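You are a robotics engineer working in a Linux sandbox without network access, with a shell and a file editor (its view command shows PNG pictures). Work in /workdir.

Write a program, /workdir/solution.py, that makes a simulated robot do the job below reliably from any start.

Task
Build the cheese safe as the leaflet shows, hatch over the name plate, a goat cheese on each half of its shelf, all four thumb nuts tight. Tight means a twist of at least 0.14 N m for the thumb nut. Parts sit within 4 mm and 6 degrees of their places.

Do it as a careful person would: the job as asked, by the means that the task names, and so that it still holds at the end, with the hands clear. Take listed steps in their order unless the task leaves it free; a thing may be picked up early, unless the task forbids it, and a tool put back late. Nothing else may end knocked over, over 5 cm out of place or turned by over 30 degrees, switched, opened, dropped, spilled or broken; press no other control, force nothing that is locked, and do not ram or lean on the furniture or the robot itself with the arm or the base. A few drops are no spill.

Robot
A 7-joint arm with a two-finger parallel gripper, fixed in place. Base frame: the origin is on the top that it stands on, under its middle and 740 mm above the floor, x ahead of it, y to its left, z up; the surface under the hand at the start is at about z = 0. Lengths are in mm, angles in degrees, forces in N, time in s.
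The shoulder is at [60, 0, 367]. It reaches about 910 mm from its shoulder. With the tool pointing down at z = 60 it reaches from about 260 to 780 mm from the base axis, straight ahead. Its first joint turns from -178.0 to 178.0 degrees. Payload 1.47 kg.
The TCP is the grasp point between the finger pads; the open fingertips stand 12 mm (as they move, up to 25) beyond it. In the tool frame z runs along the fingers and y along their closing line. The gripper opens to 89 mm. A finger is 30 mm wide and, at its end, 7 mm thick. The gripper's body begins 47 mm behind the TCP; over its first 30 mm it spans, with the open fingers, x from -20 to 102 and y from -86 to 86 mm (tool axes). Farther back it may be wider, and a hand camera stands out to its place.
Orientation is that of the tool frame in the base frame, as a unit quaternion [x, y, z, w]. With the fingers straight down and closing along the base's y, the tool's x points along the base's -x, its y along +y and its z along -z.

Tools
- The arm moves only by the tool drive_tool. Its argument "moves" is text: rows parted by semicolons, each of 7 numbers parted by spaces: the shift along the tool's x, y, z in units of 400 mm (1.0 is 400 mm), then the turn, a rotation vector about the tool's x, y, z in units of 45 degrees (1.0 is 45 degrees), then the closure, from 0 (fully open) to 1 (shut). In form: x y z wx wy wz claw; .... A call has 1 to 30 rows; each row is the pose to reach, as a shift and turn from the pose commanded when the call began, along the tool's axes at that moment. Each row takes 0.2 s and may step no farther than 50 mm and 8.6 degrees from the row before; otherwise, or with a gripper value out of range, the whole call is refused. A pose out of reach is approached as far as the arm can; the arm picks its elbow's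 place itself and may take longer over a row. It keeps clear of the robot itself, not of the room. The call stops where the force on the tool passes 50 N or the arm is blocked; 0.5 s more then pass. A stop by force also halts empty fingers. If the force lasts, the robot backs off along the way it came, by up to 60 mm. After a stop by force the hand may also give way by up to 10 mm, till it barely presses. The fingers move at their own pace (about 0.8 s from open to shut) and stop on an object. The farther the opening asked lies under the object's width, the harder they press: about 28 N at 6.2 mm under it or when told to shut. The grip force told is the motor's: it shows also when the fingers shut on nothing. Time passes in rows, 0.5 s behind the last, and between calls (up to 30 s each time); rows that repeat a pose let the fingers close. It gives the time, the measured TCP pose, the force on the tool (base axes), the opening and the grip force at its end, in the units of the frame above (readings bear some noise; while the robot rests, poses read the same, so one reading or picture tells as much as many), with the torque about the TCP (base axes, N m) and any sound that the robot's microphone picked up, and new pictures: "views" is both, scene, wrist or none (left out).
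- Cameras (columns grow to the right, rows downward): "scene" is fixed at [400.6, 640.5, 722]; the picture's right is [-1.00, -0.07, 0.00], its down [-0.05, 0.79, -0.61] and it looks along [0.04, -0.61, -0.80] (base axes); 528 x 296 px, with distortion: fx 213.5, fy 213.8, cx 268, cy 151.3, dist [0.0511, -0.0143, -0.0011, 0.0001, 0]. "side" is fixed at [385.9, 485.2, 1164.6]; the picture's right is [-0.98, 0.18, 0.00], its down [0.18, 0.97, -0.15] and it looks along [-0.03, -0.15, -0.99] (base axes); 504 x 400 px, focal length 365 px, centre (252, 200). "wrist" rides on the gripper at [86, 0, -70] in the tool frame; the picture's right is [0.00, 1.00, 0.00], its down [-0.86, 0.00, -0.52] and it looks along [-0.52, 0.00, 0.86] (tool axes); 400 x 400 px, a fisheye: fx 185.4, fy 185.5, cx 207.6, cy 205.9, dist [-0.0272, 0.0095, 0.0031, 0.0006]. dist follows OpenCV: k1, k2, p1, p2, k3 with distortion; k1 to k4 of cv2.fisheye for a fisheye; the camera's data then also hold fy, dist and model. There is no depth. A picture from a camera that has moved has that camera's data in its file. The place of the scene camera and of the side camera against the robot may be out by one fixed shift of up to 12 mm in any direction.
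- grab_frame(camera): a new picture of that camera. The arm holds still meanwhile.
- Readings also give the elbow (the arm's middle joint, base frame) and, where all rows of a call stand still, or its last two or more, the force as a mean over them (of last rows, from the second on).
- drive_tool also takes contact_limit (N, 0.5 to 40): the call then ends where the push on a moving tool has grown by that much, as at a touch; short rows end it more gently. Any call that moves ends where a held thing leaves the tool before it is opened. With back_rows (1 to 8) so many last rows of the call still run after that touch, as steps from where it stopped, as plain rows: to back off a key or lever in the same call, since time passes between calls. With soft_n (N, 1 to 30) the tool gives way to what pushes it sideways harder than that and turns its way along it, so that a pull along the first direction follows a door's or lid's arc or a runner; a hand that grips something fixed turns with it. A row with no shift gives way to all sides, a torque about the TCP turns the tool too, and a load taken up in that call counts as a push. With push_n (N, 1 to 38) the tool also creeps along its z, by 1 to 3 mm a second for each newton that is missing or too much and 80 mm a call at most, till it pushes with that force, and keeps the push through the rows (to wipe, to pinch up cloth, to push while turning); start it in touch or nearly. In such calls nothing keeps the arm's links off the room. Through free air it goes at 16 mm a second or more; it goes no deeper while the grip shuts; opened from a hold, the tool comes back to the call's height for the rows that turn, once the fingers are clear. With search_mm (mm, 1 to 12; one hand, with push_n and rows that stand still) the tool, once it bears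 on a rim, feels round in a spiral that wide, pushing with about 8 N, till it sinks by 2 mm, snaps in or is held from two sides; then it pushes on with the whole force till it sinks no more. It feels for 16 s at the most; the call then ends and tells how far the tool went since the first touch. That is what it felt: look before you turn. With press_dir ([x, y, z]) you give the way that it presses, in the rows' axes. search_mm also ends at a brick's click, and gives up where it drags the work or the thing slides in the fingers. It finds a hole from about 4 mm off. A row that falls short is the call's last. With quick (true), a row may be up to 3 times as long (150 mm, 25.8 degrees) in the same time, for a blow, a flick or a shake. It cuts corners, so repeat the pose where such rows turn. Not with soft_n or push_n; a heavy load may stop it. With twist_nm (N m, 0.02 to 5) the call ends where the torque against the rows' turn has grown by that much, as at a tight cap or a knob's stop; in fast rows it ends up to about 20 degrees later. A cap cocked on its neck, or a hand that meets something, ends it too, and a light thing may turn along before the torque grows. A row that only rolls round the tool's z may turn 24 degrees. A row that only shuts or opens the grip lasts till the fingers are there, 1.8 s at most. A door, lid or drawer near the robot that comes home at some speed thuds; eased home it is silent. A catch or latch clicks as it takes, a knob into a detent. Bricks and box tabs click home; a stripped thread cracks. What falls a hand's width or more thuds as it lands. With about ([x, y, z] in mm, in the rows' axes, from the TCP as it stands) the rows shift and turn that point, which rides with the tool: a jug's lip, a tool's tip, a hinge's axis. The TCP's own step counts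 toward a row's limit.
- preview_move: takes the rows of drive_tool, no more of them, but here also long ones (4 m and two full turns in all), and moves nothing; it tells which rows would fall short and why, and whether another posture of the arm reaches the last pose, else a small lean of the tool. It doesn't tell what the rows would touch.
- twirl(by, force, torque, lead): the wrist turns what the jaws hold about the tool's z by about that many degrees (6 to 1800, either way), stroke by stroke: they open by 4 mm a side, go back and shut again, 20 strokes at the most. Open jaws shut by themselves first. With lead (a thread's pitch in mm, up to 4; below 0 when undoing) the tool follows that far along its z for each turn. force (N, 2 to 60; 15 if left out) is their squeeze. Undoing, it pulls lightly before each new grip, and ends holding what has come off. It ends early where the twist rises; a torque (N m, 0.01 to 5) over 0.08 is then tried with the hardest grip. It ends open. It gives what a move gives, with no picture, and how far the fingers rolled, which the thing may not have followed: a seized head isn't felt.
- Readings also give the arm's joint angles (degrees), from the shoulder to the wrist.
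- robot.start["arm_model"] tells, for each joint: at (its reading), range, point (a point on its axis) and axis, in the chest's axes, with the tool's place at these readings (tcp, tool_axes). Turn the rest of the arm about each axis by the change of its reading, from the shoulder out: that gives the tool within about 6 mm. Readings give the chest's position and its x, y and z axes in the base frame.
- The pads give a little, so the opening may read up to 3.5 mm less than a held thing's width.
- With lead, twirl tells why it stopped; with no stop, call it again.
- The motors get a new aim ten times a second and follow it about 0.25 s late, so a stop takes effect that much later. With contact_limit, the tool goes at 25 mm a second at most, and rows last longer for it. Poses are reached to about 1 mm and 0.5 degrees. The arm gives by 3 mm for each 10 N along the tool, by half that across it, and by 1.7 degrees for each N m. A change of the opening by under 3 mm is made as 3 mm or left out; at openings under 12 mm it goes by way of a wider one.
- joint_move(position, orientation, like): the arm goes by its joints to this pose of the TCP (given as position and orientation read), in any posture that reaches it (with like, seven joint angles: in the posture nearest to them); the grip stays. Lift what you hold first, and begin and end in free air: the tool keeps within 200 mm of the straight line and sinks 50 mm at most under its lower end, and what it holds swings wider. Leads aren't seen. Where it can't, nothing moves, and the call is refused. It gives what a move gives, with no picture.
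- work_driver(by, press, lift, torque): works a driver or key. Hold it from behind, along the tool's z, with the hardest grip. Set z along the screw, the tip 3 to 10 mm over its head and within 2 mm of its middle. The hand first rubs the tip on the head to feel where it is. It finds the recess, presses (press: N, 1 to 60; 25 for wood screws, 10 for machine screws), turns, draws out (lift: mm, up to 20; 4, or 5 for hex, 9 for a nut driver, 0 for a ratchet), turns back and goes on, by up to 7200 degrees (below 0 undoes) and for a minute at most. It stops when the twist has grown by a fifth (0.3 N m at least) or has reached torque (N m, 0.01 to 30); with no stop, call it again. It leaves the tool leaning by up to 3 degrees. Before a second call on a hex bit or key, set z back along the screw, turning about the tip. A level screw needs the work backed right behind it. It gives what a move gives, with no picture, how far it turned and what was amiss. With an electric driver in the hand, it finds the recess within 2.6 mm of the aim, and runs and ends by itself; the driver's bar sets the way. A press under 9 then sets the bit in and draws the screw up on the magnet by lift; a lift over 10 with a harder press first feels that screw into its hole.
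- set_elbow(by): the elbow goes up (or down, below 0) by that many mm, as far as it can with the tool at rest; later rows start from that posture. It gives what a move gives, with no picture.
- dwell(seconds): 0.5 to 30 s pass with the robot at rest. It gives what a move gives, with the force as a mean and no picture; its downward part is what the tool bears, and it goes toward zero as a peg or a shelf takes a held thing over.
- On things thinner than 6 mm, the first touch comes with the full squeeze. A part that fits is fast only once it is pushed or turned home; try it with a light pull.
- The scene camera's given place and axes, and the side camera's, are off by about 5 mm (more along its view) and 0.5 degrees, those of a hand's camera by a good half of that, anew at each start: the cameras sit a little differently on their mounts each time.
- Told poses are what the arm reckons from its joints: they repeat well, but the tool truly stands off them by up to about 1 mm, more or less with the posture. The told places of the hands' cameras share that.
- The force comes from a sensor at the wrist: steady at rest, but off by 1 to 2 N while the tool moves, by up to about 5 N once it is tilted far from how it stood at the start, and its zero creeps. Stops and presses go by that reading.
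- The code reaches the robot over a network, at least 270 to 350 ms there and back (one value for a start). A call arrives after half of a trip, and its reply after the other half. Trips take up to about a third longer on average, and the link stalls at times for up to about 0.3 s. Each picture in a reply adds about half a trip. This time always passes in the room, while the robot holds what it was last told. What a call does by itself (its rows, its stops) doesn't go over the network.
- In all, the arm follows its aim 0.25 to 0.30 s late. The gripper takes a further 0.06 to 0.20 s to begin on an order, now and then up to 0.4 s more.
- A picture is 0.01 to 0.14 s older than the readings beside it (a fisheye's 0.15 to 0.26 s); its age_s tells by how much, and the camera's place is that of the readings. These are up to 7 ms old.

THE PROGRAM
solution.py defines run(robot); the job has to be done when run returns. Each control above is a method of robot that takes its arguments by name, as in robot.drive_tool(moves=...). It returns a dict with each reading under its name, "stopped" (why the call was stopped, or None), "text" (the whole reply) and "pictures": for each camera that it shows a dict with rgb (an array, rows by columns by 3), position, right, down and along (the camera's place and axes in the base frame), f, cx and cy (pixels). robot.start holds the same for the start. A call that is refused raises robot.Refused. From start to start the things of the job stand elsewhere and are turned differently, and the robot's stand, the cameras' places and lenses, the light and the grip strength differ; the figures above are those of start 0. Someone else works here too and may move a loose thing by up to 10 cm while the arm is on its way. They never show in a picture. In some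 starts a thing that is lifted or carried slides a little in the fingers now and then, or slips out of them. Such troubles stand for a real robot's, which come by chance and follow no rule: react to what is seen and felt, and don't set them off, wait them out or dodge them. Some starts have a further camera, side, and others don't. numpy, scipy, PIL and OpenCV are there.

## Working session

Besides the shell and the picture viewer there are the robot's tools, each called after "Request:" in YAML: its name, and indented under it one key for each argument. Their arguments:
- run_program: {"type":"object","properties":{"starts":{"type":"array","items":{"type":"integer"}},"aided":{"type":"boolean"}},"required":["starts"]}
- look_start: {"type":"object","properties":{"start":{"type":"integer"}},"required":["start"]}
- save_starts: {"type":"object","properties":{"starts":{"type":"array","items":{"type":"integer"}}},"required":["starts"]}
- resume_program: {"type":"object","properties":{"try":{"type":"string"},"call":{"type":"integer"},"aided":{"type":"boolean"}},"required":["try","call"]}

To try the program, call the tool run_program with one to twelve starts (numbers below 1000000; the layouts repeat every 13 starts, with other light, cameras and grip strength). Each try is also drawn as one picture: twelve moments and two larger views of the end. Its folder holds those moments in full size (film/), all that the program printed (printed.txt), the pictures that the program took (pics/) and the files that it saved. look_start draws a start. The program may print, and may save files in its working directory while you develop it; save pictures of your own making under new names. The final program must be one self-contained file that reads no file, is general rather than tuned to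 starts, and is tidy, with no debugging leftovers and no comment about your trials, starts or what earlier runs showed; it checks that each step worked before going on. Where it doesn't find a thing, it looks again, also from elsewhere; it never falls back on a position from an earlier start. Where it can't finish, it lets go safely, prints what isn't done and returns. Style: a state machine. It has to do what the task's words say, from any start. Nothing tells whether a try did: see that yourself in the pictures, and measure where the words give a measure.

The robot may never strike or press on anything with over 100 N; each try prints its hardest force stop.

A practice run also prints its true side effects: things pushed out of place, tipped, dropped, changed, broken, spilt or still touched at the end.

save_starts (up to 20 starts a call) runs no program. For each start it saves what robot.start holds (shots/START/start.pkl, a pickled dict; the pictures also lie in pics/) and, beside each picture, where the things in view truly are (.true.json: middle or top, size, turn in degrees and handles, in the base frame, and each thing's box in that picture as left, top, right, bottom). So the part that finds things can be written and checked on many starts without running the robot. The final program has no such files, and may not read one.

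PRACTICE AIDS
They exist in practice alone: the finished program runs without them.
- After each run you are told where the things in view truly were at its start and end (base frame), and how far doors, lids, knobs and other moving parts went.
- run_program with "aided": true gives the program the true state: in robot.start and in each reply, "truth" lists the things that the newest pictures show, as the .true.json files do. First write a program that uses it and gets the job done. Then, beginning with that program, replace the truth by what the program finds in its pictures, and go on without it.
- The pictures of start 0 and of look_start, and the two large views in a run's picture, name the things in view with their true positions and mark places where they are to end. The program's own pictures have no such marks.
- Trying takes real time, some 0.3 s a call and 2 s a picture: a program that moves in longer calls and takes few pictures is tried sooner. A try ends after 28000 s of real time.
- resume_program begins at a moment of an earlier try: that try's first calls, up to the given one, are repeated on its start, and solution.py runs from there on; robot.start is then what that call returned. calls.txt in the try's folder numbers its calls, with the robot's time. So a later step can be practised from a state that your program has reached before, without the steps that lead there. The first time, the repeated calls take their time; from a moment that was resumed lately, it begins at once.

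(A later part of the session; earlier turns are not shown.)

```bash
cd /workdir; cat src/k_build.py
```

```text
# ---------------------------------------------------------------- the job

class Job:
    """A part's place on the base, and the height at which the part first meets what is built."""

    def __init__(self, name, shape, seat, meets):
        self.name, self.shape, self.seat, self.entry = name, shape, seat, meets - seat[2, 3]
        self.part = None


def leaflet_steps():
    shelf, top = DECK + SCREEN_HEIGHT, SOCKET_FLOOR + POST_HEIGHT
    upper, nuts = shelf + SHELF_PLATE, top + ROOF_PLATE
    corners = list(zip(('front left', 'front right', 'back right', 'back left'), CORNERS, range(0, 360, 90)))

    def screens(tier, z):
        return [Job(f'{tier} back screen', LONG_SCREEN, flat(0, ROD_Y, 0, z), top),
                Job(f'{tier} left screen', SHORT_SCREEN, flat(-ROD_X, 0, 90, z), top),
                Job(f'{tier} right screen', SHORT_SCREEN, flat(ROD_X, 0, 90, z), top)]

    return [[Job(f'{name} post', POST, flat(a * ROD_X, b * ROD_Y, yaw, SOCKET_FLOOR), ROD_TOP) for name, (a, b), yaw in corners],
            screens('lower', DECK),
            [Job('shelf', SHELF, shift(z=shelf), top)],
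            [Job(f'{name} cheese', CHEESE, shift(x, 0, upper), upper) for name, x in (('left', -45), ('right', 45))],
            screens('upper', upper),
            [Job('roof', ROOF, shift(z=top), ROD_TOP)],
            [Job(f'{name} nut', NUT, shift(a * ROD_X, b * ROD_Y, nuts), ROD_TOP) for name, (a, b), _ in corners],
            [Job('hatch', HATCH, shift(0, -ROD_Y, DECK), nuts + NUT_HEIGHT)]]


class Goal(namedtuple('Goal', 'job carrier seat rest entry')):
    """Where a thing is to go: `seat` is an upright frame on the carrier or the table, `rest` the thing's pose in it."""

    @property
    def frame(self):
        return self.carrier.pose @ self.seat if self.carrier else self.seat

    @property
    def place(self):
        return self.frame @ self.rest


State = enum.Enum('State', 'SURVEY INSPECT ORIENT CHOOSE LOCATE GRASP CARRY INSERT TIGHTEN RELEASE CHECK RECOVER PARK SEEK REVIEW RETIRE DONE')
SURVEY_HEIGHT = 325.0
MOST_SURVEYS, MOST_SETBACKS, MOST_TROUBLES = 6, 9, 60
TIGHT = 0.2  # N m; the task asks for 0.14


class Builder:
    """The state machine. Each state is a method that returns the next state or raises Trouble."""

    def __init__(self, robot):
        self.arm, self.room, self.steps = Arm(robot), Room(), leaflet_steps()
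        self.planner = Planner(self.arm.kinematics)
        self.thing = self.plan = self.held = None  # the thing at hand, the plan for it, and its pose in the tool's frame
        self.way = None  # the way out into free air, while the hand is down among things
        self.views, self.surveys, self.oriented = [], 0, False
        self.setbacks, self.troubles = Counter(), 0

    def run(self, state=State.SURVEY):
        while state is not State.DONE:
            checkpoint(self, state)
            try:
                state = getattr(self, state.name.lower())()
            except Trouble as trouble:
                print(f'{state.name.lower()}: {trouble}')
                self.troubles += 1
                state = State.RECOVER if self.troubles < MOST_TROUBLES else State.RETIRE

    # ---- moving and looking

    @property
    def load(self):
        """The grasp as it truly is, if something is held."""
        return None if self.held is None else self.plan.pick.grasp._replace(tool=inverse(self.held))

    def obstacles(self, without=None):
        return Obstacles([thing for thing in self.room.things + self.room.leads if thing is not without])

    def travel(self, posture):
        self.withdraw()
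        self.arm.swing(self.planner.swing(self.arm.posture, posture, self.obstacles(), self.arm.opening, self.load))

    def withdraw(self, **options):
        """Goes out into free air, from where the tool stands, alongside the planned way."""
        if self.way:
            points = np.array(self.way.tools)[:, :3, 3]
            nearest = np.linalg.norm(points - self.arm.tool[:3, 3], axis=1).argmin()
            self.arm.move(*(shift(*point - points[nearest]) @ self.arm.tool for point in points[nearest + 1:]), **options)
            self.way = None

    def look_at(self, target, least_height, count=2, views=()):
        """The given views and more of a point, each from another side."""
        views = list(views)
        for _ in range(count):
            posture = self.planner.viewpoint(target, self.obstacles(), self.arm.opening, self.arm.posture, least_height,
                                             [view.eye for view in views], self.load)
            if posture is not None:
                self.travel(posture)
                views.append(self.arm.look())
        return views

    def measure_load(self, view):
        """Finds how the thing sits in the fingers, where it may have slid or swung. Returns it as it is in the view."""
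        fits, pad = [], view.tool @ shift(z=14)
        for slide, swing in ((0, 0), (0, 4), (0, -4), (5, 0), (5, 6), (5, -6), (0, 10), (0, -10), (10, 0)):
            thing = Thing(self.thing.shape, pad @ shift(z=slide) @ turn(Y, swing) @ shift(z=-14) @ self.held)
            score = fit(thing, [view], self.room.things, (6, 4, 2.5, 1.5), ((1.5, 0.6, 2), (0.9, 3, 0.9)), pad)
            fits.append((score - 0.004 * sum(apart(view.tool @ self.held, thing.pose)), thing))
        score, thing = max(fits, key=lambda pair: pair[0])
        note('in hand', round(score, 2), vp(inverse(pad) @ thing.pose @ self.plan.pick.grasp.tool @ shift(z=14)), self.arm.opening, [round(f[0], 2) for f in fits])
        self.held = inverse(view.tool) @ thing.pose
        return thing

    def holds(self):
        grasp = self.plan.pick.grasp
        return self.arm.squeeze > 0.5 if grasp.shape is CHEESE else abs(self.arm.opening - grasp.width - 0.5) < 3

    def check_grip(self):
        if not self.holds():
            raise Trouble(f'the fingers do not hold the {self.thing.shape.name}')

    # ---- planning

    @property
    def open_jobs(self):
        """What is left of the first step that is not finished."""
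        return next((jobs for step in self.steps if (jobs := [job for job in step if not job.part])), [])

    def job_goals(self, thing):
        base = self.room.one(BASE)
        return [Goal(job, base, job.seat, mirror, job.entry) for job in self.open_jobs if job.shape is thing.shape
                for mirror in thing.shape.mirrors]

    def direct_plan(self, thing, things, patience=0.5):
        if upright(thing):
            return self.planner.carry(thing, fitting_grasps(thing.shape), self.job_goals(thing), things, patience)
        return None

    def standing_places(self, thing):
        """Lists of goals, a list for each place, where a thing may be put down upright."""
        shape = thing.shape
        if shape in RACKED:
            rack = self.room.one(RACK)
            seats = [rack_seat(x) for x, panel in zip(RACK_SLOTS, RACKED) if panel.high[0] == shape.high[0]]
            return [[Goal(None, rack, seat, mirror, RACK_TOP - SLOT_FLOOR) for mirror in shape.mirrors] for seat in seats
                    if all(other.distance(apply(rack.pose @ seat, shape.middle)) > 0 for other in self.room.things)]
        rests = [turn(Z, yaw) @ mirror for yaw in range(0, 360, 30) for mirror in (shape.mirrors if shape is POST else [LEVEL])]
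        return [[Goal(None, None, shift(*spot), rest, 0) for rest in rests] for spot in self.room.bare_spots(shape.high[1], thing)[:12]]

    def lying_places(self, thing):
        """Lists of goals where a post or a nut may be laid down."""
        shape = thing.shape
        rests = [lying(shape, shape.high[0]) @ turn(Z, roll) for roll in range(0, 360, 90 if shape is POST else 30)]
        return [[Goal(None, None, flat(*spot[:2], yaw), rest, 0) for yaw in range(0, 360, 45) for rest in rests]
                for spot in (self.room.bare_spots(shape.radius, thing)[:6] if shape in (POST, NUT) else ())]

    def make_plan(self, thing, detours=True):
        """A plan that puts the thing in its place, or else one that brings it nearer to such a plan."""
        things = self.obstacles(thing)
        plan = self.direct_plan(thing, things)
        if plan or not detours:
            return plan
        grasps = [grasp for grasp in moving_grasps(thing) if self.planner.access(grasp, thing.pose, things)]
        for goals in self.standing_places(thing) if grasps else ():
            plan = self.planner.carry(thing, grasps, goals, things, 1.0, lambda goal: self.direct_plan(standing(thing.shape, goal.place), things, 99))
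            if plan:
                return plan
        for goals in self.lying_places(thing) if grasps else ():
            plan = self.planner.carry(thing, grasps, goals, things, 2.0)
            if plan:
                return plan
        return None

    def reroute(self, goals):
        """Plans anew to take the load, as it is held now, to the first of the goals that it can go to."""
        things = self.obstacles()
        for goal in goals:
            put = self.planner.access(self.load, goal.place, things)
            if put:
                self.plan = self.plan._replace(put=put, goal=goal)
                return True
        return False

    # ---- states

    def survey(self):
        """Looks over the whole table from two arcs."""
        arm, self.thing, self.surveys = self.arm, None, self.surveys + 1
        if self.surveys > MOST_SURVEYS:
            return State.RETIRE
        arm.grip(FULLY_OPEN)
        if not self.room.things:
            arm.move(shift(z=max(0, SURVEY_HEIGHT - arm.tool[2, 3])) @ arm.tool)
        things, views, side = self.obstacles(), [], (-1) ** self.surveys
        for radius, headings in ((340, np.arange(120, -125, -20)), (560, np.arange(-120, 145, 15))):
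            for heading in headings + 5 * (self.surveys - 1):
                tool = flat(*SHOULDER[:2], heading) @ downward((radius, 0, SURVEY_HEIGHT), 90 * side, 15)
                posture = next((q for q in arm.kinematics.postures(tool) if self.planner.room(q, things, FULLY_OPEN) > SWING_ROOM), None)
                if posture is not None:
                    self.travel(posture)
                    views.append(arm.look())
            side = -side
        if not self.room.things:
            calibrate(views)
        self.room.find_fixtures(views)
        if not all(self.room.one(shape) for shape in (BASE, ROOF, SHELF, RACK)):
            return State.SURVEY
        if not self.oriented:
            calibrate(views, [thing for thing in self.room.things if thing.shape in (BASE, ROOF, SHELF, TRAY)])
            note('mount', vp(arm.mount))
        self.room.find_leads(views)
        self.views = views
        return State.INSPECT

    def inspect(self):
        """Takes a close look at one lead."""
        lead = self.room.next_lead()
        if not lead:
            if any(len(self.room.all(shape)) < count for shape, count in SMALL_PARTS.items()):
                return State.SURVEY
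            return State.CHOOSE if self.oriented else State.ORIENT
        self.room.leads.append(lead)
        views = self.look_at(lead.middle, CRUISE if len(self.room.all(POST)) < 4 else 130)
        self.room.leads.pop()
        if views and self.room.refind(lead, views):
            self.room.things.append(lead)
        return State.INSPECT

    def orient(self):
        """Finds the side of the base with the name plate, and that of the hatch with the pull."""
        for shape, facing, aside in ((BASE, name_plate_score, (0, 150, 0)), (HATCH, pull_score, (0, 90, 110))):
            thing, views = self.room.one(shape), self.views
            for side in (1, -1, 0):
                score = facing(thing, views, self.room.things)
                if abs(score) > 0.12:
                    break
                if not side:
                    print(f'the front of the {shape.name} cannot be told')
                    return State.SURVEY
                views = views + self.look_at(apply(thing.pose, np.multiply(aside, (1, side, 1))), CRUISE, 3)
            if score < 0:
                thing.pose = thing.pose @ turn(Z, 180)
        self.oriented = True
        return State.CHOOSE

    def choose(self):
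        """Picks the next part of the step, first among those that can go straight to their place."""
        if not self.open_jobs:
            return State.REVIEW
        shapes, built = [job.shape for job in self.open_jobs], [job.part for step in self.steps for job in step]
        parts = [thing for thing in self.room.things if thing.shape in shapes and thing not in built and self.setbacks[thing] < MOST_SETBACKS]
        parts.sort(key=lambda thing: (self.setbacks[thing] // 3, np.linalg.norm(thing.middle - self.arm.tool[:3, 3])))
        for detours in (False, True):
            for self.thing in parts:
                if self.make_plan(self.thing, detours):
                    return State.LOCATE
        print('no part of this step can be taken')
        return State.RETIRE

    def locate(self):
        """Measures the thing at hand from close by, and plans its move."""
        thing = self.thing
        self.views = self.look_at(thing.middle, 130)
        if not self.views or not self.room.refind(thing, self.views):
            return State.SEEK
        self.plan = self.make_plan(thing)
        if not self.plan:
            raise Trouble(f'the {thing.shape.name} cannot be taken as it lies')
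        note('plan', thing.shape.name, self.plan.goal.job and self.plan.goal.job.name, 'cost %.1f' % self.plan.cost, vp(self.plan.pick.grasp.tool), self.plan.goal.place[:3, 3].round())
        return State.GRASP

    def grasp(self):
        """Goes down to the thing, takes a last look at it, grips it and lifts it."""
        arm, thing, pick = self.arm, self.thing, self.plan.pick
        grasp = pick.grasp
        arm.grip(grasp.opening)
        self.travel(pick.empty.posture)
        self.way = pick.empty
        arm.move(*pick.empty.tools[:2:-1])
        view = arm.look()
        if thing.carrier:
            fit(thing, [view] + self.views, self.room.things, (3, 2, 1.5), SEATED, thing.pose)
        else:
            settle(thing, [view, view] + self.views, self.room.things, (3, 2, 1.5))
        score = support(thing, [view], self.room.things, 1.5)
        note('last look', round(score, 2), np.round(apart(thing.pose, pick.place), 1))
        if score < 0.8 * SEEN[thing.shape] or apart(thing.pose, pick.place)[0] > 8:
            raise Trouble(f'the {thing.shape.name} is not where it was')
        tool = thing.pose @ grasp.tool
        arm.move(tool @ shift(z=5 - BACK_OFF))
        if not arm.attempt(tool, step=4, contact_limit=5):
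            raise Trouble(f'the fingers met something at the {thing.shape.name}')
        zero = arm.wrench
        checkpoint_look(self, 'open')
        for opening in (54, 50.5, 47) if thing.shape is CHEESE else (0,):
            arm.grip(opening)
            if arm.squeeze > 2:
                break
        note('grip', arm.opening, arm.squeeze, (arm.wrench - zero).round(2))
        checkpoint_look(self, 'shut')
        if thing.shape is NUT and abs(arm.opening - 16) < 1.5:
            thing.pose = thing.pose @ about(NUT.middle, turn(X, 180))
            raise Trouble('the nut has its neck where its head was taken to be')
        self.check_grip()
        self.held, self.way = inverse(grasp.tool), pick.loaded
        self.room.things.remove(thing)
        arm.move(arm.tool @ twist(arm.deflection((arm.wrench - zero) * (1, 1, 0, 0, 0, 0))))
        self.withdraw(step=12)
        self.check_grip()
        return State.CARRY

    def carry(self):
        """Brings the thing to a hover over its goal, measuring both as it comes near."""
        arm, goal, put = self.arm, self.plan.goal, self.plan.put
        self.travel(put.loaded.posture)
        hover = goal.entry + HOVER
        for reaches in ((6, 4, 3, 2), (3, 2, 1.5), (2, 1.5)):
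            self.check_grip()
            view = arm.look()
            load = self.measure_load(view)
            if goal.carrier:
                before = goal.carrier.pose
                score = fit(goal.carrier, [view], self.room.things + [load], reaches, ((2, 2, 0.7), (0.15, 0.15, 0.7)))
                note('carrier', round(score, 2), vp(inverse(before) @ goal.carrier.pose))
                if score < SEEN[goal.carrier.shape] and not self.room.refind(goal.carrier, self.look_at(goal.carrier.middle, CRUISE)):
                    raise Trouble(f'the {goal.carrier.shape.name} is not where it was')
            tool = goal.place @ inverse(self.held)
            if np.any(np.greater(apart(tool, put.loaded.tools[0]), (8, 4))) or not np.array_equal(arm.tool, view.tool):
                self.withdraw()
                if not self.reroute([goal]):
                    raise Trouble(f'the {load.shape.name} cannot go to its place as it is held')
                self.setbacks[self.thing] += 0.5
                return State.CARRY if self.setbacks[self.thing] < MOST_SETBACKS else State.PARK
            target, self.way = shift(z=hover) @ tool, put.loaded
            off = apart(arm.tool, target)[0]
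            rises = [(T - put.loaded.tools[0])[:3, 3] for T in put.loaded.tools[::-1]]
            arm.move(*[shift(*rise) @ tool for rise in rises if hover + 5 < rise[2] < arm.tool[2, 3] - tool[2, 3] + 5], target, step=15)
            if off < 2.5:
                break
        return State.INSERT

    def insert(self):
        arm, goal, thing = self.arm, self.plan.goal, self.thing
        feeler = Feeler(arm, self.held @ inverse(goal.rest), goal.frame)
        seated = seat(feeler, thing.shape, goal)
        note('seat', seated, 'height %.1f' % feeler.height, vp(feeler.offset), feeler.force.round(1))
        if not seated:
            raise Trouble(f'the {thing.shape.name} does not go in')
        self.check_grip()
        if thing.shape is NUT and goal.job:
            return State.TIGHTEN
        feeler.unload()
        return State.RELEASE

    def tighten(self):
        for _ in range(3):
            reply = self.arm.robot.twirl(by=1800, force=20, torque=TIGHT, lead=1.0)
            self.arm._read(reply)
            self.arm.tool, self.arm.asked = self.arm.reading @ self.arm.bias, self.arm.opening
            note('twirl', self.arm.tool[:3, 3], [line for line in reply['text'].split('\n') if not line.startswith(('clock', 'position', 'orient', 'joint a', 'elbow', 'chest', 'truth'))])
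            if self.arm.stopped:
                break
        return State.RELEASE

    def release(self):
        goal, thing, put = self.plan.goal, self.thing, self.plan.put
        self.held, self.way = None, put.empty
        thing.pose, thing.carrier = standing(thing.shape, goal.place).pose, goal.carrier
        self.room.things.append(thing)
        self.arm.grip(put.grasp.opening)
        self.withdraw()
        if goal.job:
            return State.CHECK
        self.setbacks[thing] += 1
        return State.LOCATE if self.setbacks[thing] < MOST_SETBACKS else State.CHOOSE

    def check(self):
        """Looks whether the part has stayed in its place; if in doubt, from more sides."""
        thing, job, views = self.thing, self.plan.goal.job, [self.arm.look()]
        for more in (0, 2):
            views = self.look_at(thing.middle, CRUISE, more, views)
            if self.room.in_place(thing, views):
                job.part = thing
                return State.CHOOSE
        raise Trouble(f'the {job.name} is not in its place')

    def recover(self):
        """Backs the hand out. What it still holds is tried again or put down, what it has lost is looked for."""
        arm, thing = self.arm, self.thing
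        self.setbacks[thing] += 1
        arm.move(arm.tool)
        if self.held is not None and self.holds():
            self.withdraw(step=8)
            return State.CARRY if self.setbacks[thing] % 3 >= 1 else State.PARK
        lost = self.held is not None
        if lost:
            self.drop()
        if self.way:
            arm.grip(max(arm.opening, self.plan.pick.grasp.opening))
            self.withdraw(step=8)
        return State.SEEK if lost else State.CHOOSE if thing and self.oriented else State.INSPECT

    def drop(self):
        """Takes a lost load to be back where it came from, in its goal, or else on the table under the hand."""
        thing, plan, here = self.thing, self.plan, self.arm.tool @ self.held
        if np.linalg.norm((here - plan.pick.place)[:2, 3]) < 30:
            thing.pose = plan.pick.place
        elif np.linalg.norm((here - plan.goal.place)[:2, 3]) < 30:
            thing.pose, thing.carrier = standing(thing.shape, plan.goal.place).pose, plan.goal.carrier
        else:
            thing.pose, thing.carrier = shift(*(here - plan.pick.place)[:2, 3]) @ plan.pick.place, None
        self.room.things.append(thing)
        self.held = None

    def park(self):
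        """Plans to put the load down, so that it can be taken anew."""
        thing = self.thing
        places = self.standing_places(thing) + self.lying_places(thing)
        if thing.shape in (ROOF, SHELF):
            places.append([Goal(None, None, levelled(self.plan.pick.place), LEVEL, 0)])
        if self.setbacks[thing] < 2 * MOST_SETBACKS and self.reroute(itertools.chain(*places)):
            return State.CARRY
        return State.RETIRE

    def seek(self):
        """Looks from higher up for a thing that is not where it was; failing that, over the whole table."""
        thing = self.thing
        self.setbacks[thing] += 0.5
        views = self.look_at(thing.middle, CRUISE, 3)
        if views and self.room.refind(thing, views):
            return State.CHOOSE
        if views and thing.carrier and thing.shape not in RACKED:
            thing.carrier = None
            if self.room.refind(thing, views):
                return State.CHOOSE
        print(f'the {thing.shape.name} is lost from sight')
        self.room.things.remove(thing)
        return State.SURVEY

    def review(self):
        return State.RETIRE

    def retire(self):
        """Lets go, takes the hand away and says how things stand."""
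        arm = self.arm
        try:
            if self.held is not None:
                arm.attempt(shift(z=-lowest(arm.tool, arm.opening, self.load)) @ arm.tool, step=4, contact_limit=3)
                arm.grip(self.plan.pick.grasp.opening)
                self.held, self.way = None, None
                arm.move(arm.tool @ shift(z=-BACK_OFF))
            self.withdraw()
            arm.attempt(shift(z=max(0, CRUISE + 60 - lowest(arm.tool, arm.opening))) @ arm.tool)
        except Trouble as trouble:
            print(f'retire: {trouble}')
        undone = [job.name for step in self.steps for job in step if not job.part]
        print('not done: ' + ', '.join(undone) if undone else 'the cheese safe is built')
        return State.DONE


def standing(shape, T):
    """The thing at that pose, with a post's z axis taken upward."""
    return Thing(shape, T @ POST.mirrors[1] if shape is POST and T[2, 2] < -0.5 else T)


def run(robot):
    Builder(robot).run()
```

```bash
cd /workdir; cat dev/common.py dev/world.py dev/ed.py dev/lg.py dev/pic.py dev/tm.py; ls dev; ls runs; free -m; nproc
```

```text
import sys,pickle,glob,json,time; sys.path.insert(0,'/workdir/dev')
from mont import mont
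import os
for f in sorted(glob.glob('/workdir/src/*.py'))+['/workdir/dev/viz.py','/workdir/dev/hook.py']: exec(compile(open(f).read(),f,'exec'))
np.set_printoptions(precision=2,suppress=True,linewidth=160)
def survey(n):
    f=glob.glob(f'/workdir/runs/00[67]_start{n}/log.pkl')[0]; L=[l for l in pickle.load(open(f,'rb')) if l['name'][0]=='s']
    mount=np.eye(4); T={}
    for l in L:
        for t in l['truth']: T[(t['name'],tuple(t['centre']))]=t
    return [View(l['cam'],l['opening'],mount) for l in L],list(T.values())
def state(run,call):
    fs=sorted(glob.glob('/workdir/runs/%s/st/*.pkl'%run),key=lambda f:(int(os.path.basename(f).split('_')[0]),os.path.getmtime(f)))
    return load_state([f for f in fs if int(os.path.basename(f).split('_')[0])<=call][-1])[0]
def pic(run,call,mount):
    tag=glob.glob('/workdir/runs/%s/tag_*'%run)[0].split('tag_')[1];op=pickle.load(open('/workdir/runs/%s/log.pkl'%run,'rb'))[1]
    call=min(picture_index(tag),key=lambda k:abs(k-call));return View(find_picture((tag,call)),op[call],mount)

def why(pl,g,place,K):
    O=K if isinstance(K,Obstacles) else Obstacles(K)
    tool=place@g.tool
    if tool[2,2]>.1: return 'up'
    back=[tool@shift(z=-BACK_OFF*s) for s in (0,.33,.67,1)]
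    for T in back:
        if O.hand_room(T,g.opening)<LEAST_ROOM:
            if lowest(T,g.opening)<LEAST_ROOM: return 'table'
            if isinstance(K,Obstacles): return 'hand'
            return 'hand:'+min(K+[STAND],key=lambda k:hand_at(T,g.opening).distance(k.skin).min()).shape.name
    lift=pl._lift(tool,g,O)
    if not lift: return 'lift'
    P=pl.arm.postures(tool)
    if not P: return 'ik'
    o='arm'
    for q in P:
        if O.arm_room(pl.arm.balls(q)[0][0],tool,g.opening)<ARM_ROOM: continue
        if not pl.leave(q,back,O,g.opening,left=Thing(g.shape,place)): o='empty';continue
        if not pl.leave(q,lift,O,g.width,g): o='loaded';continue
        return 'ok'
    return o
exec(open('/workdir/dev/ortho.py').read().split("if __name__")[0])
I=np.eye(4);SH={s.name:s for s in (BASE,ROOF,SHELF,RACK,TRAY,LEAFLET,LONG_SCREEN,SHORT_SCREEN,HATCH)}
DET=pickle.load(open('/workdir/dev/det1.pkl','rb'));KIN=Kinematics(pickle.load(open('/workdir/shots/2/start.pkl','rb')));PL=Planner(KIN)
def world(n):
    V,T=load(n);K=[Thing(SH[a],b) for a,b in DET[n]]
    for t in T:
        if 'post' in t['name']: K.append(Thing(POST,flat(*t['centre'][:2],t['yaw'],t['foot_top_z'][0]) if t['tilt']<5 else flat(*t['centre'][:2],t['yaw']+90)@lying(POST,t['centre'][2],t['tilt'])))
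        if 'cheese' in t['name']: K.append(Thing(CHEESE,flat(*t['centre'][:2],0,t['centre'][2]-15)))
    return V,K
def why(g,t,K):
    K=[k for k in K if k is not t];O=Obstacles(K);tool=t.pose@g.tool;r=O.hand_room(tool,g.opening)
    if r<2.5:
        h=hand_shape(round(g.opening));P=apply(inverse(tool),O.points);d=h.distance(P);w=min(K+[STAND],key=lambda k:k.distance(O.points[d.argmin()][None])[0])
        return 'hand:'+(w.shape.name[:5] if d.min()<2.5 else 'table')
    P=KIN.postures([tool])[0]
    if not P: return 'ik'
    e=PL._empty_way(g,tool,t,O);l=PL._loaded_way(g,tool,O,O)
    if not e or e[1]<2.5: return 'empty'
    if not l or l[1]<2.5: return 'loaded'
    o='follow'
    for q in P:
        if min(O.arm_room(b,T,g.opening) for b,T in zip(*KIN.balls(q)))<12: o='arm';continue
        if not PL._follow(q,e[0],O,g.opening,None): o='f-empty';continue
        if not PL._follow(q,l[0],O,g.width,g): o='f-load';continue
        return 'ok'
    return o
def plan_view(K,c,half=260,px=520,extra=()):
    im=np.full((px,px,3),255,np.uint8);s=px/2/half
    P=np.vstack([k.skin for k in K+[STAND]]);P=P[np.argsort(P[:,2])]
    col=cv2.applyColorMap(np.clip(P[:,2]*1.3,0,255).astype(np.uint8)[:,None],cv2.COLORMAP_JET)[:,0,::-1]
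    def uv(p): return (int((p[0]-c[0])*s+px/2),int(px/2-(p[1]-c[1])*s))
    for p,k in zip(P,col): cv2.circle(im,uv(p),1,k.tolist(),-1)
    for E in extra:
        for p in E: cv2.circle(im,uv(p),1,(0,0,0),-1)
    return im
import sys
def sub(f,a,b,n=1):
    p='/workdir/src/'+f+'.py';s=open(p).read()
    assert s.count(a)>=1,(f,a[:60])
    assert n!=1 or s.count(a)==1,(f,'ambiguous',a[:60])
    open(p,'w').write(s.replace(a,b))
def between(f,a,b,new):
    """replace from the start of a up to (not including) b"""
    p='/workdir/src/'+f+'.py';s=open(p).read()
    assert s.count(a)==1,(f,s.count(a),a[:60]);i=s.index(a);j=s.index(b,i+len(a)) if b else len(s)
    open(p,'w').write(s[:i]+new+s[j:])
import sys,pickle,numpy as np
from scipy.spatial.transform import Rotation as R
L=pickle.load(open('/workdir/runs/%s/log.pkl'%sys.argv[1],'rb'))[0];a,b=int(sys.argv[2]),int(sys.argv[3]);k=int(sys.argv[4]) if len(sys.argv)>4 else 1
z=None
for c,n,kw,d in L:
    if a<=c<=b and isinstance(d,dict) and 'position' in d:
        r=R.from_quat(d['orientation']);w=np.r_[d['force'],d['wrist_torque']]
        if z is None: z=w;p0=np.array(d['position']);r0=r;x=r.apply([1,0,0]);yaw=R.from_euler('z',-np.arctan2(x[1],x[0]));print('at',p0,w)
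        f=lambda v,m='%.1f':' '.join(m%x for x in v)
        if (c-a)%k==0: print(c,n[0]+str(kw.get('moves','').count(';')+1),f(yaw.apply(d['position']-p0)),'|',f(yaw.apply((r*r0.inv()).as_rotvec(degrees=True))),'|F',f(yaw.apply((w-z)[:3])),'M',f(yaw.apply((w-z)[3:]),'%.2f'),d['opening'],(d['stopped'] or '')[:30])
exec(open('/workdir/dev/common.py').read())
tag=glob.glob('/workdir/runs/%s/tag_*'%sys.argv[1])[0].split('tag_')[1];I=picture_index(tag);C=[min(I,key=lambda k:abs(k-int(c))) for c in sys.argv[4:]]
mont([cv2.imread(I[c])[:,:,::-1] for c in C],'/workdir/v/a.png',int(sys.argv[2]),float(sys.argv[3]),C)
import sys,glob,os,re,collections
r='/workdir/runs/'+sys.argv[1]
L=[l.split() for l in open(r+'/trace.txt') if re.match(r'[A-Z]+ call',l)]
S=[(l[0],int(l[2]),float(l[4]),float(l[6]),os.path.getmtime(r+'/st/%s_%s.pkl'%(l[2],l[0]))) for l in L]
tot=collections.defaultdict(lambda:[0,0,0,0,0])
for a,b in zip(S,S[1:]):
    t=tot[a[0]];t[0]+=1
    for i in range(1,5): t[i]+=b[i]-a[i]
    if len(sys.argv)>2: print(a[0],a[1],'calls %d sim %.0f cpu %.0f real %.0f'%tuple(b[i]-a[i] for i in range(1,5)))
for k,t in tot.items(): print(k,'n %d calls %d sim %.0f cpu %.0f real %.0f'%tuple(t))
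arm0.py
arm1.py
build.sh
cal004.pkl
cal004b.pkl
common.py
det0.pkl
det1.pkl
det2.pkl
dimfit.py
dims.py
dims2.py
dims3.py
dims4.py
e1.py
e2.py
e3.py
e4.py
e5.py
e6.py
e7.py
e8.py
ed.py
hand.pkl
hand.py
hook.py
kin0.py
leaf.py
lg.py
lib0.py
m.py
mk.sh
mont.py
mounts0.pkl
ortho.py
pic.py
shapes0.py
t1.py
t10.py
t11.py
t12.py
t13.py
t14.py
t15.py
t16.py
t17.py
t18.py
t19.py
t2.py
t20.py
t21.py
t22.py
t23.py
t24.py
t25.py
t26.py
t27.py
t28.py
t29.py
t3.py
t30.py
t31.py
t32.py
t33.py
t34.py
t35.py
t4.py
t5.py
t6.py
t7.py
t8.py
t9.py
tm.py
tr.py
viz.py
world.py
002_start6
003_start0
004_start0
005_start4
006_start1
006_start2
006_start3
006_start5
006_start6
006_start7
007_start10
007_start11
007_start12
007_start13
007_start4
007_start8
007_start9
008_start2
009_start2
010_start2
011_start2
012_start2
013_start2
014_start2
015_start2
016_start2
017_start2
018_start2
019_start2
020_start2
021_start11
021_start12
021_start2
021_start8
               total        used        free      shared  buff/cache   available
Mem:            3984         345        3482          13         379        3639
Swap:              0           0           0
2
```

View /workdir/start0/pics/000_side.png

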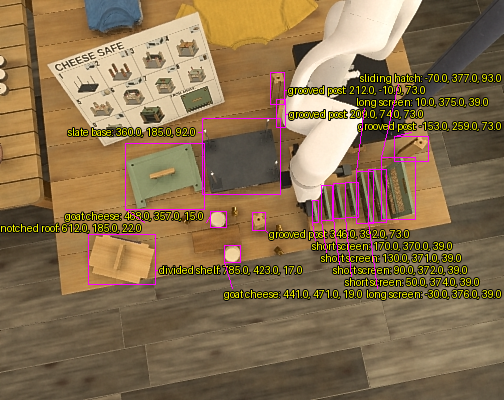

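```bash
cd /workdir; cat dev/ortho.py dev/viz.py dev/mont.py; python dev/tm.py 021_start12; ls runs/021_start12; cat runs/021_start12/trace.txt | cut -c1-170 | head -120
```

```text
exec(open('/workdir/dev/common.py').read())
H=pickle.load(open('/workdir/dev/hand.pkl','rb'))[1]
def load(n):
    f=glob.glob(f'/workdir/runs/00[67]_start{n}/log.pkl')[0]; L=[l for l in pickle.load(open(f,'rb')) if l['name'][0]=='s']
    m=H[n].copy(); T={}
    for l in L:
        for t in l['truth']: T[(t['name'],tuple(t['centre']))]=t
    return [View(l['cam'],l['opening'],m) for l in L],list(T.values())
def ortho(V,z,step=2.5):
    xs=np.arange(-350,950,step);ys=np.arange(-650,750,step)
    P=np.stack(np.broadcast_arrays(xs[None],ys[::-1,None],z),-1).astype(float)
    acc=0;W=0
    for v in V:
        px=v.project(P); d=np.linalg.norm(P-v.eye,axis=-1); w=v.shows(px)*(300/d)**12
        acc=acc+v.sample(px)*w[...,None];W=W+w
    return np.clip(acc/(W[...,None]+1e-12),0,255).astype(np.uint8)
if __name__=='__main__' and len(sys.argv)>1:
    mont([ortho(load(int(n))[0],0) for n in sys.argv[1:]],'v/a.png',3,1,sys.argv[1:])
def overlay(view,things,scale=3,crop=None,match=True,others=None):
    im=cv2.resize(np.clip(view.rgb,0,255).astype(np.uint8),None,fx=scale,fy=scale,interpolation=cv2.INTER_CUBIC)
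    pts=[]
    for t in things:
        m=Match(t,view,1.5,others if others is not None else things)
        for p,s in zip(m.pixels,m.strength):
            cv2.circle(im,tuple(np.round(((p+.5)*scale-.5)*16).astype(int).tolist()),12,(255,0,0) if s>0 else (0,0,255),-1,cv2.LINE_AA,4)
        pts+=list(m.pixels)
    if crop=='auto' and pts:
        pts=np.array(pts);lo=np.maximum(pts.min(0)-12,0).astype(int);hi=(pts.max(0)+12).astype(int);crop=(lo[0],hi[0],lo[1],hi[1])
    if crop and crop!='auto': im=im[int(crop[2]*scale):int(crop[3]*scale),int(crop[0]*scale):int(crop[1]*scale)]
    return im
import sys,pickle,cv2,numpy as np
def mont(ims,out,cols=3,scale=1.5,names=None):
    o=[]
    for i,im in enumerate(ims):
        im=cv2.resize(np.ascontiguousarray(im[:,:,::-1]),None,fx=scale,fy=scale,interpolation=cv2.INTER_CUBIC)
        if names: cv2.putText(im,str(names[i]),(5,18),0,.6,(0,0,255),2)
        o.append(im)
    h=max(i.shape[0] for i in o);w=max(i.shape[1] for i in o)
    o=[np.pad(i,((0,h-i.shape[0]),(0,w-i.shape[1]),(0,0))) for i in o]
    while len(o)%cols:o.append(o[0]*0)
    cv2.imwrite(out,np.vstack([np.hstack(o[i:i+cols]) for i in range(0,len(o),cols)]))
SURVEY n 3 calls 179 sim 221 cpu 34 real 411
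INSPECT n 13 calls 59 sim 133 cpu 9 real 206
ORIENT n 3 calls 34 sim 57 cpu 3 real 94
CHOOSE n 10 calls 0 sim 0 cpu 63 real 64
LOCATE n 10 calls 60 sim 144 cpu 51 real 273
GRASP n 10 calls 117 sim 262 cpu 3 real 474
CARRY n 10 calls 65 sim 114 cpu 7 real 294
INSERT n 10 calls 443 sim 523 cpu 1 real 1645
RELEASE n 10 calls 20 sim 36 cpu 0 real 79
CHECK n 9 calls 9 sim 0 cpu 2 real 12
calls.txt
film
film.png
log.pkl
pics
printed.txt
solution.py
st
tag_x1798542605330432828_4510
trace.txt
SURVEY call 0 t 0 cpu 0
  [61] fixture base (1.53 0.7 0.74 0.73) (421.1 -17.44)
  [61] fixture roof (1.8 0.72 0.82 0.78) (632.15 -250.1)
  [61] fixture shelf (1.21 0.6 0.6 0.64) (792.86 -126.9)
  [61] fixture rack (1.68 1.34 1.3 1.21) (344.83 326.56)
  [61] fixture tray (1.49 1.07 0.97 0.94) (230.1 187.91)
  [61] fixture leaflet (1.61 1.2 1.22 0.98) (533.93 -345.25)
  [61] fixture board (1.31 1 0.89 0.86) (696.82 56.24)
  [61] mount (0.94 1.12 0.08 0.1 0.24 -0.02)
  [61] leads post ((1.86 (70 322 14)) (1.81 (18 257 72)) (1.73 (140 429 73)) (1.69 (555 214 73)) (1.41 (70 359 13)) (1.3 (100 316 15)) (1.28 (307 208 13)) (1.25 (463 226 
  [61] leads cheese ((0.5 (586 19 19)) (0.43 (651 132 19)) (0.09 (1099 549 19)) (0.09 (1111 544 19)) (0.07 (1111 -206 19)) (0.06 (439 684 19)))
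  [61] leads nut ((0.38 (451 179 10)) (0.36 (541 99 10)) (0.31 (601 -83 10)) (0.3 (514 67 10)) (0.15 (794 -533 10)) (0.14 (814 -503 10)) (0.1 (161 -476 10)) (0.07 (-99 -1
INSPECT call 61 t 75 cpu 27
  [66] refind post 0.91 (69.9 322.1 15.3) (2.4 90.7)
INSPECT call 66 t 108 cpu 28
  [74] refind post 0.76 (17.8 257.3 72.9) (0.6 89.6)
INSPECT call 74 t 125 cpu 29
  [80] refind post 0.72 (140.2 429.1 72.8) (0.5 0.2)
INSPECT call 80 t 134 cpu 29
  [86] refind post 0.78 (555.1 213.5 73.3) (0.9 0.3)
INSPECT call 86 t 145 cpu 30
  [91] refind cheese 0.8 (587.4 17.4 16.2) (4.1 4.9)
INSPECT call 91 t 154 cpu 30
  [95] refind cheese 0.77 (651.7 128.2 22.1) (7.9 14.3)
INSPECT call 95 t 160 cpu 31
  [103] refind nut 0.69 (454.3 184.8 9.9) (29.3 115.3)
INSPECT call 103 t 174 cpu 33
  [109] refind nut 0.69 (545.5 101.8 10.5) (4.6 3.2)
INSPECT call 109 t 186 cpu 33
  [114] refind nut 0.7 (601.2 -75.7 10.4) (22.4 68.4)
INSPECT call 114 t 195 cpu 35
  [120] refind nut 0.7 (512.7 71.5 10) (24.4 144)
INSPECT call 120 t 208 cpu 36
ORIENT call 120 t 208 cpu 36
  [120] facing base (0.31 0.01)
  [120] facing hatch (0.26 0.3)
  [128] facing hatch (0.26 0.37)
  [134] facing hatch (0.26 0.37)
the front of the hatch cannot be told
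SURVEY call 134 t 229 cpu 37
  [193] mount (0.99 1.03 0.11 0.02 0.19 -0.03)
INSPECT call 193 t 300 cpu 41
ORIENT call 193 t 300 cpu 41
  [193] facing base (0.41 0.01)
  [193] facing hatch (0.26 0.27)
  [199] facing hatch (0.26 0.37)
  [205] facing hatch (0.26 0.37)
the front of the hatch cannot be told
SURVEY call 205 t 320 cpu 42
  [264] mount (0.89 1.13 0.06 0.12 0.25 -0.04)
INSPECT call 264 t 395 cpu 45
ORIENT call 264 t 395 cpu 45
  [264] facing base (0.37 0)
  [264] facing hatch (0.17 0.25)
  [272] facing hatch (0.17 0.44)
CHOOSE call 272 t 411 cpu 46
LOCATE call 272 t 411 cpu 47
  [276] refind post 0.74 (140.6 429.4 73.1) (0.6 0.3)
  [276] plan post front right post cost 1.1 (0 0 135 127.28 -127.28 -0) (401 90 20)
GRASP call 276 t 417 cpu 48
  [280] last look 0.89 (0.1 0.3)
  [283] look open 0.9 (-1.14 0.21 0.97 -0 0.41 0.19) tool (0.23 -0.04 0.28 -0.31 0.02 -0.19)
  [284] grip 30 23.8 (0.2 0.1 -0.1 -0.01 0.01 -0.01)
  [285] look shut 0.87 (-2.04 -0.08 1.43 -0.12 0.83 0.2) tool (0.23 0.08 0.38 -0.3 0.02 -0.19)
CARRY call 287 t 438 cpu 48
  [291] in hand 0.84 (-1.37 -0.12 0.61 0.28 0.42 0.08) 30 (0.84 0.84 0.84 0.56 0.28 0.56 0.33 0.71 0.45)
  [291] carrier 0.75 (1.07 0.3 0.03 0.02 -0.01 -0.24)
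  [293] in hand 0.86 (-1.52 -0.11 0.72 0.33 0.46 0.14) 30 (0.86 0.86 0.86 0.57 0.37 0.58 0.27 0.72 0.44)
  [293] carrier 0.77 (-0.47 -0.35 0.01 -0 -0.01 0.02)
INSERT call 294 t 450 cpu 49
  [340] rest True -0.4 (1.6 -0.3 5.7)
  [340] seat True height -0.4 (1.88 3.45 0.03 0.85 -0.17 -0) (1.6 -0.3 5.7)
RELEASE call 341 t 506 cpu 49
CHECK call 343 t 509 cpu 49
  [344] placed post 0.83 (-0.03 -0.58 -0.01 -0.29 0.02 -0.19)
CHOOSE call 344 t 509 cpu 49
LOCATE call 344 t 509 cpu 50
  [349] refind post 0.75 (555.2 213.2 72.6) (0.9 0.1)
  [349] plan post front left post cost 1.1 (0 0 135 180 0 0) (528 -38 20)
GRASP call 349 t 518 cpu 52
  [354] last look 0.83 (0.5 0.7)
  [357] look open 0.77 (-0.46 -0.04 0.05 -0.22 0.38 0.14) tool (-0.37 0.03 -0.31 -0.14 -0.05 -0.03)
  [358] grip 30 24.2 (-0.9 -0.5 0.5 0.09 -0.12 0)
  [359] look shut 0.72 (-1.08 -0.33 0.39 -0.48 0.62 -0.26) tool (-0.38 -0.09 -0.52 -0.13 -0.06 -0.02)
CARRY call 361 t 541 cpu 52
  [365] in hand 0.78 (-0.09 -0.06 0.49 -0.1 0.4 0.4) 30 (0.78 0.62 0.78 0.68 0.44 0.64 0.43 0.56 0.64)
  [365] carrier 0.8 (0.1 -0.89 -0.09 -0.05 -0.06 0.09)
  [367] in hand 0.78 (-0.23 -0.09 0.56 -0.25 0.46 0.34) 30 (0.78 0.53 0.78 0.69 0.47 0.66 0.49 0.59 0.64)
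  [367] carrier 0.82 (-0.15 0.01 -0.06 -0.07 -0.02 -0.01)
INSERT call 368 t 554 cpu 53
  [413] rest True 0.5 (1.4 1.3 5.2)
  [413] seat True height 0.5 (-1.8 -0.84 0.04 -0.47 0.13 -2) (1.4 1.3 5.2)
RELEASE call 414 t 609 cpu 53
CHECK call 416 t 612 cpu 53
  [417] placed post 0.76 (0.59 0.18 0.74 -0.02 0.04 -1.2)
CHOOSE call 417 t 612 cpu 53
LOCATE call 417 t 612 cpu 55
  [425] refind post 0.75 (17.6 257.7 72.5) (0.6 0.1)
  [425] plan post back left post cost 2.4 (0 0 135 -122.05 122.05 10.68) (440 -125 20)
GRASP call 425 t 628 cpu 57
  [429] last look 0.89 (0.4 0.2)
  [432] look open 0.85 (-0.53 0.13 0.37 -0.03 0.33 0.16) tool (-0.1 0.37 0.15 0.12 0.17 -0.18)
  [433] grip 30 24.1 (0.1 0.2 0 -0.01 0.01 0)
  [434] look shut 0.84 (-0.56 -0.04 0.37 -0.22 0.38 0.02) tool (-0.06 0.25 0.04 0.15 0.17 -0.18)
CARRY call 436 t 650 cpu 58
  [440] in hand 0.77 (-1 -0.33 0.72 -0.17 0.43 0.31) 30 (0.77 0.44 0.77 0.48 0.35 0.48 0.23 0.77 0.41)
  [440] carrier 0.75 (-0.23 -1.06 -0.54 -0.08 0.16 0.12)
  [442] in hand 0.78 (-0.99 -0.38 0.74 -0.21 0.44 0.23) 30 (0.78 0.78 0.78 0.49 0.27 0.47 0.25 0.78 0.47)
  [442] carrier 0.74 (0 -0.21 -0.07 0.06 0.02 -0.23)
INSERT call 443 t 661 cpu 58
  [489] rest True 1.7 (-0.1 1 3)
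  [489] seat True height 1.7 (-1.57 -1.13 -0.13 -0.13 -0.13 2) (-0.1 1 3)
RELEASE call 490 t 718 cpu 58
CHECK call 492 t 721 cpu 58
  [493] placed post 0.89 (-0.41 -0.45 -0.43 -0.25 0.1 1.96)
CHOOSE call 493 t 721 cpu 59
LOCATE call 493 t 721 cpu 73
  [500] refind post 0.8 (70.1 322 14.9) (1.4 1)
  [500] plan post None cost 2.2 (-0 -17.67 130.64 -83.74 -83.74 -58.63) (80 440 0)
GRASP call 500 t 748 cpu 86
```

```bash
cd /workdir; cat dev/t35.py | head -30; for s in 2 8 11; do grep -E "refind post|leads post" runs/021_start$s/trace.txt | head -9 | cut -c1-330; done; sed -n 120,200p runs/021_start12/trace.txt | grep -v "look " | cut -c1-150
```

```text
exec(open('/workdir/dev/common.py').read())
b=state('021_start12',986);t=[c for c in b.room.all(CHEESE) if not c.carrier][0];K=b.room.besides(t)
for k in K:
    if np.linalg.norm(k.middle[:2]-t.middle[:2])<200: print(k.shape.name,k.middle.round())
for yaw in range(0,360,30): print(yaw,[why(b.planner,Grasp(CHEESE,downward((0,0,25),yaw,l),50,64,0),t.pose,K) for l in (-20,-10,0,10,20)])
G=b.job_goals(t)[0]
for yaw in (0,180): print(yaw,[why(b.planner,Grasp(CHEESE,downward((0,0,25),yaw,l),50,64,0),G.place,K) for l in (-20,-10,0,10,20)])
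  [61] leads post ((1.77 (246 484 73)) (1.75 (509 309 73)) (1.74 (530 239 73)) (1.58 (297 190 13)) (1.57 (523 102 73)) (1.54 (265 222 13)) (1.52 (278 209 13)) (1.5 (216 272 14)))
  [67] refind post 0.77 (245.6 483.9 73) (0.4 0.2)
  [72] refind post 0.7 (508.6 309 73.5) (0.4 0.2)
  [76] refind post 0.83 (529.5 239.1 73) (0.7 0.2)
  [81] refind post 0.69 (252.4 233.6 18.7) (62.7 1.7)
  [228] refind post 0.74 (245.8 484.4 72.9) (0.4 0.5)
  [299] refind post 0.78 (529.8 238.7 73) (0.6 0.5)
  [370] refind post 0.71 (508.4 309 73.2) (0.5 0.3)
  [62] leads post ((1.82 (197 409 73)) (1.73 (139 337 73)) (1.58 (507 -21 73)) (1.56 (321 165 12)) (1.55 (288 198 14)) (1.53 (439 50 73)) (1.53 (276 210 14)) (1.49 (253 234 14)))
  [67] refind post 0.76 (196.6 408.8 73.1) (0.9 0.6)
  [71] refind post 0.76 (138.2 336.7 72.7) (0.6 0.7)
  [78] refind post 0.74 (507.6 -22.2 72.3) (1.3 0.2)
  [82] refind post 0.59 (456.7 330.1 14.1) (213.8 91.4)
  [119] refind post 0.71 (507.5 -21.3 72.8) (1 0)
  [190] refind post 0.78 (138.4 337.2 72.6) (0.9 0.4)
  [265] refind post 0.8 (196.4 409.2 72.2) (1 0.2)
  [63] leads post ((1.82 (463 353 73)) (1.76 (156 387 73)) (1.66 (138 311 73)) (1.59 (318 167 16)) (1.57 (287 198 14)) (1.56 (277 209 14)) (1.55 (267 4 73)) (1.52 (252 233 13)))
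  [68] refind post 0.74 (463.2 353.8 74.1) (1.2 1.1)
  [73] refind post 0.79 (155.9 387.1 72.8) (0.7 0.1)
  [77] refind post 0.77 (137.7 311.8 73.1) (0.6 0.2)
  [83] refind post 0.65 (291.1 193.4 15.7) (38.4 5.6)
  [115] refind post 0.75 (463.3 353.6 73.8) (0.3 0.9)
  [188] refind post 0.74 (137.9 311.9 73.2) (0.4 0.4)
  [259] refind post 0.79 (156.2 387 72.9) (0.4 0.1)
GRASP call 500 t 748 cpu 86
  [509] grip 30 23.9 (0 -0.1 0 0.05 -0.01 0)
CARRY call 512 t 782 cpu 87
  [515] in hand 0.73 (-1.03 0.08 1.34 0.24 -1.07 0.03) 30 (0.71 0.71 0.73 0.72 0.49 0.32 0.28 0.66 0.36)
  [517] in hand 0.72 (-1.48 0.12 2.04 0.18 -0.63 0.04) 30 (0.72 0.72 0.72 0.72 0.6 0.72 0.27 0.72 0.26)
INSERT call 518 t 795 cpu 87
  [528] rest True -1.7 (0.5 -0.3 3.7)
  [528] seat True height -1.7 (0.67 0.57 -0.11 0.23 -0.27 -0.09) (0.5 -0.3 3.7)
RELEASE call 529 t 807 cpu 87
LOCATE call 531 t 811 cpu 87
  [537] refind post 0.77 (80.6 440.9 72.6) (1.2 0.2)
  [537] plan post back right post cost 1.8 (0 0 135 0 180 0) (314 2 18)
GRASP call 537 t 820 cpu 89
  [546] grip 30 24 (0.2 0 0.3 0 0 -0.01)
CARRY call 549 t 845 cpu 89
  [553] in hand 0.81 (-0.91 0.08 0.35 -0.02 0.68 0.24) 30 (0.8 0.81 0.81 0.55 0.32 0.55 0.27 0.72 0.43)
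  [553] carrier 0.75 (0.65 -0.51 0.57 0.1 -0.29 -0.2)
  [555] in hand 0.83 (-0.94 0.06 0.37 0.01 0.66 0.4) 30 (0.83 0.83 0.83 0.55 0.4 0.55 0.3 0.83 0.46)
  [555] carrier 0.78 (0.2 0.18 0.57 0.05 -0.13 -0.06)
INSERT call 556 t 858 cpu 90
  [601] rest True 0 (-0.3 0.1 3.5)
  [601] seat True height 0.0 (2.82 -1.21 0.04 -0.42 -0.79 -0.01) (-0.3 0.1 3.5)
RELEASE call 602 t 912 cpu 90
CHECK call 604 t 916 cpu 90
  [605] placed post 0.78 (0.16 -0.07 -1.12 0.01 0.23 0.02)
CHOOSE call 605 t 916 cpu 90
LOCATE call 605 t 916 cpu 95
  [611] refind rack 0.91 (345 326.1 13.8) (0.5 0.3)
  [611] plan short screen lower left screen cost 4.6 (20.24 0 71 179.01 0 18.82) (483 -81 26)
GRASP call 611 t 930 cpu 100
  [619] grip 8 24.3 (0 0.2 0.1 -0.01 0 0)
CARRY call 622 t 954 cpu 100
  [625] in hand 0.73 (0.09 0.02 -0.68 -0.3 0.07 -0.06) 8 (0.73 0.72 0.73 0.67 0.54 0.6 0.46 0.72 0.54)
  [625] carrier 0.82 (-1.16 -0.26 -0.74 0.08 0.21 -0.01)
  [627] in hand 0.72 (0.35 0.05 -1.15 -0.44 -0.08 -0.05) 8 (0.7 0.69 0.72 0.68 0.55 0.58 0.57 0.54 0.56)
  [627] carrier 0.83 (-0.12 0.23 0.21 0 -0.02 -0.12)
INSERT call 628 t 964 cpu 101
  [696] rest True 0.8 (0.5 -2.9 7.7)
  [696] seat True height 0.8 (-1.48 -0.1 0.44 0.13 0.89 -0) (0.5 -2.9 7.7)
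RELEASE call 697 t 1045 cpu 101
CHECK call 699 t 1049 cpu 101
  [700] placed short screen 0.85 (0.67 0 -0.31 -0.35 0.12 0.63)
CHOOSE call 700 t 1049 cpu 102
LOCATE call 700 t 1049 cpu 106
  [705] refind rack 0.9 (345 325.8 13.9) (0.3 0.2)
  [705] plan short screen lower right screen cost 4.9 (20.24 0 71 179.01 0 18.82) (358 45 26)
GRASP call 705 t 1062 cpu 111
  [713] grip 8 24.1 (0.1 -0.1 0.1 -0.01 -0.03 -0.01)
CARRY call 716 t 1086 cpu 111
  [719] in hand 0.63 (-0.63 0.07 -1.73 -0.45 0.18 -0.04) 8 (0.63 0.47 0.63 0.41 0.42 0.54 0.44 0.58 0.33)
  [719] carrier 0.82 (0.1 -0.05 -1.11 -0.06 0.14 0.17)
  [721] in hand 0.67 (-0.79 0.13 -1.35 -0.37 0.2 0.01) 8 (0.66 0.66 0.66 0.64 0.59 0.56 0.51 0.67 0.54)
  [721] carrier 0.82 (-0.19 -0.36 -0.02 -0.12 0.09 0.02)
INSERT call 722 t 1096 cpu 112
  [788] rest True 1.2 (2.2 0.4 9.2)
  [788] seat True height 1.2 (-0.95 -1.75 0.37 -0.4 0.7 0.01) (2.2 0.4 9.2)
RELEASE call 789 t 1174 cpu 112
CHECK call 791 t 1178 cpu 112
  [792] placed short screen 0.87 (0.89 -0.73 -0.5 -0.7 0.16 0.33)
CHOOSE call 792 t 1178 cpu 112
LOCATE call 792 t 1178 cpu 118
  [799] refind rack 0.89 (344.9 326.4 14.3) (0.8 0.3)
  [799] plan long screen lower back screen cost 7.4 (-31.44 0 71 -0 -156 -0) (378 -62 25)
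GRASP call 799 t 1196 cpu 125
  [807] grip 8 23.7 (0 -0.1 -0.1 0.01 -0.01 0)
CARRY call 810 t 1223 cpu 126
```

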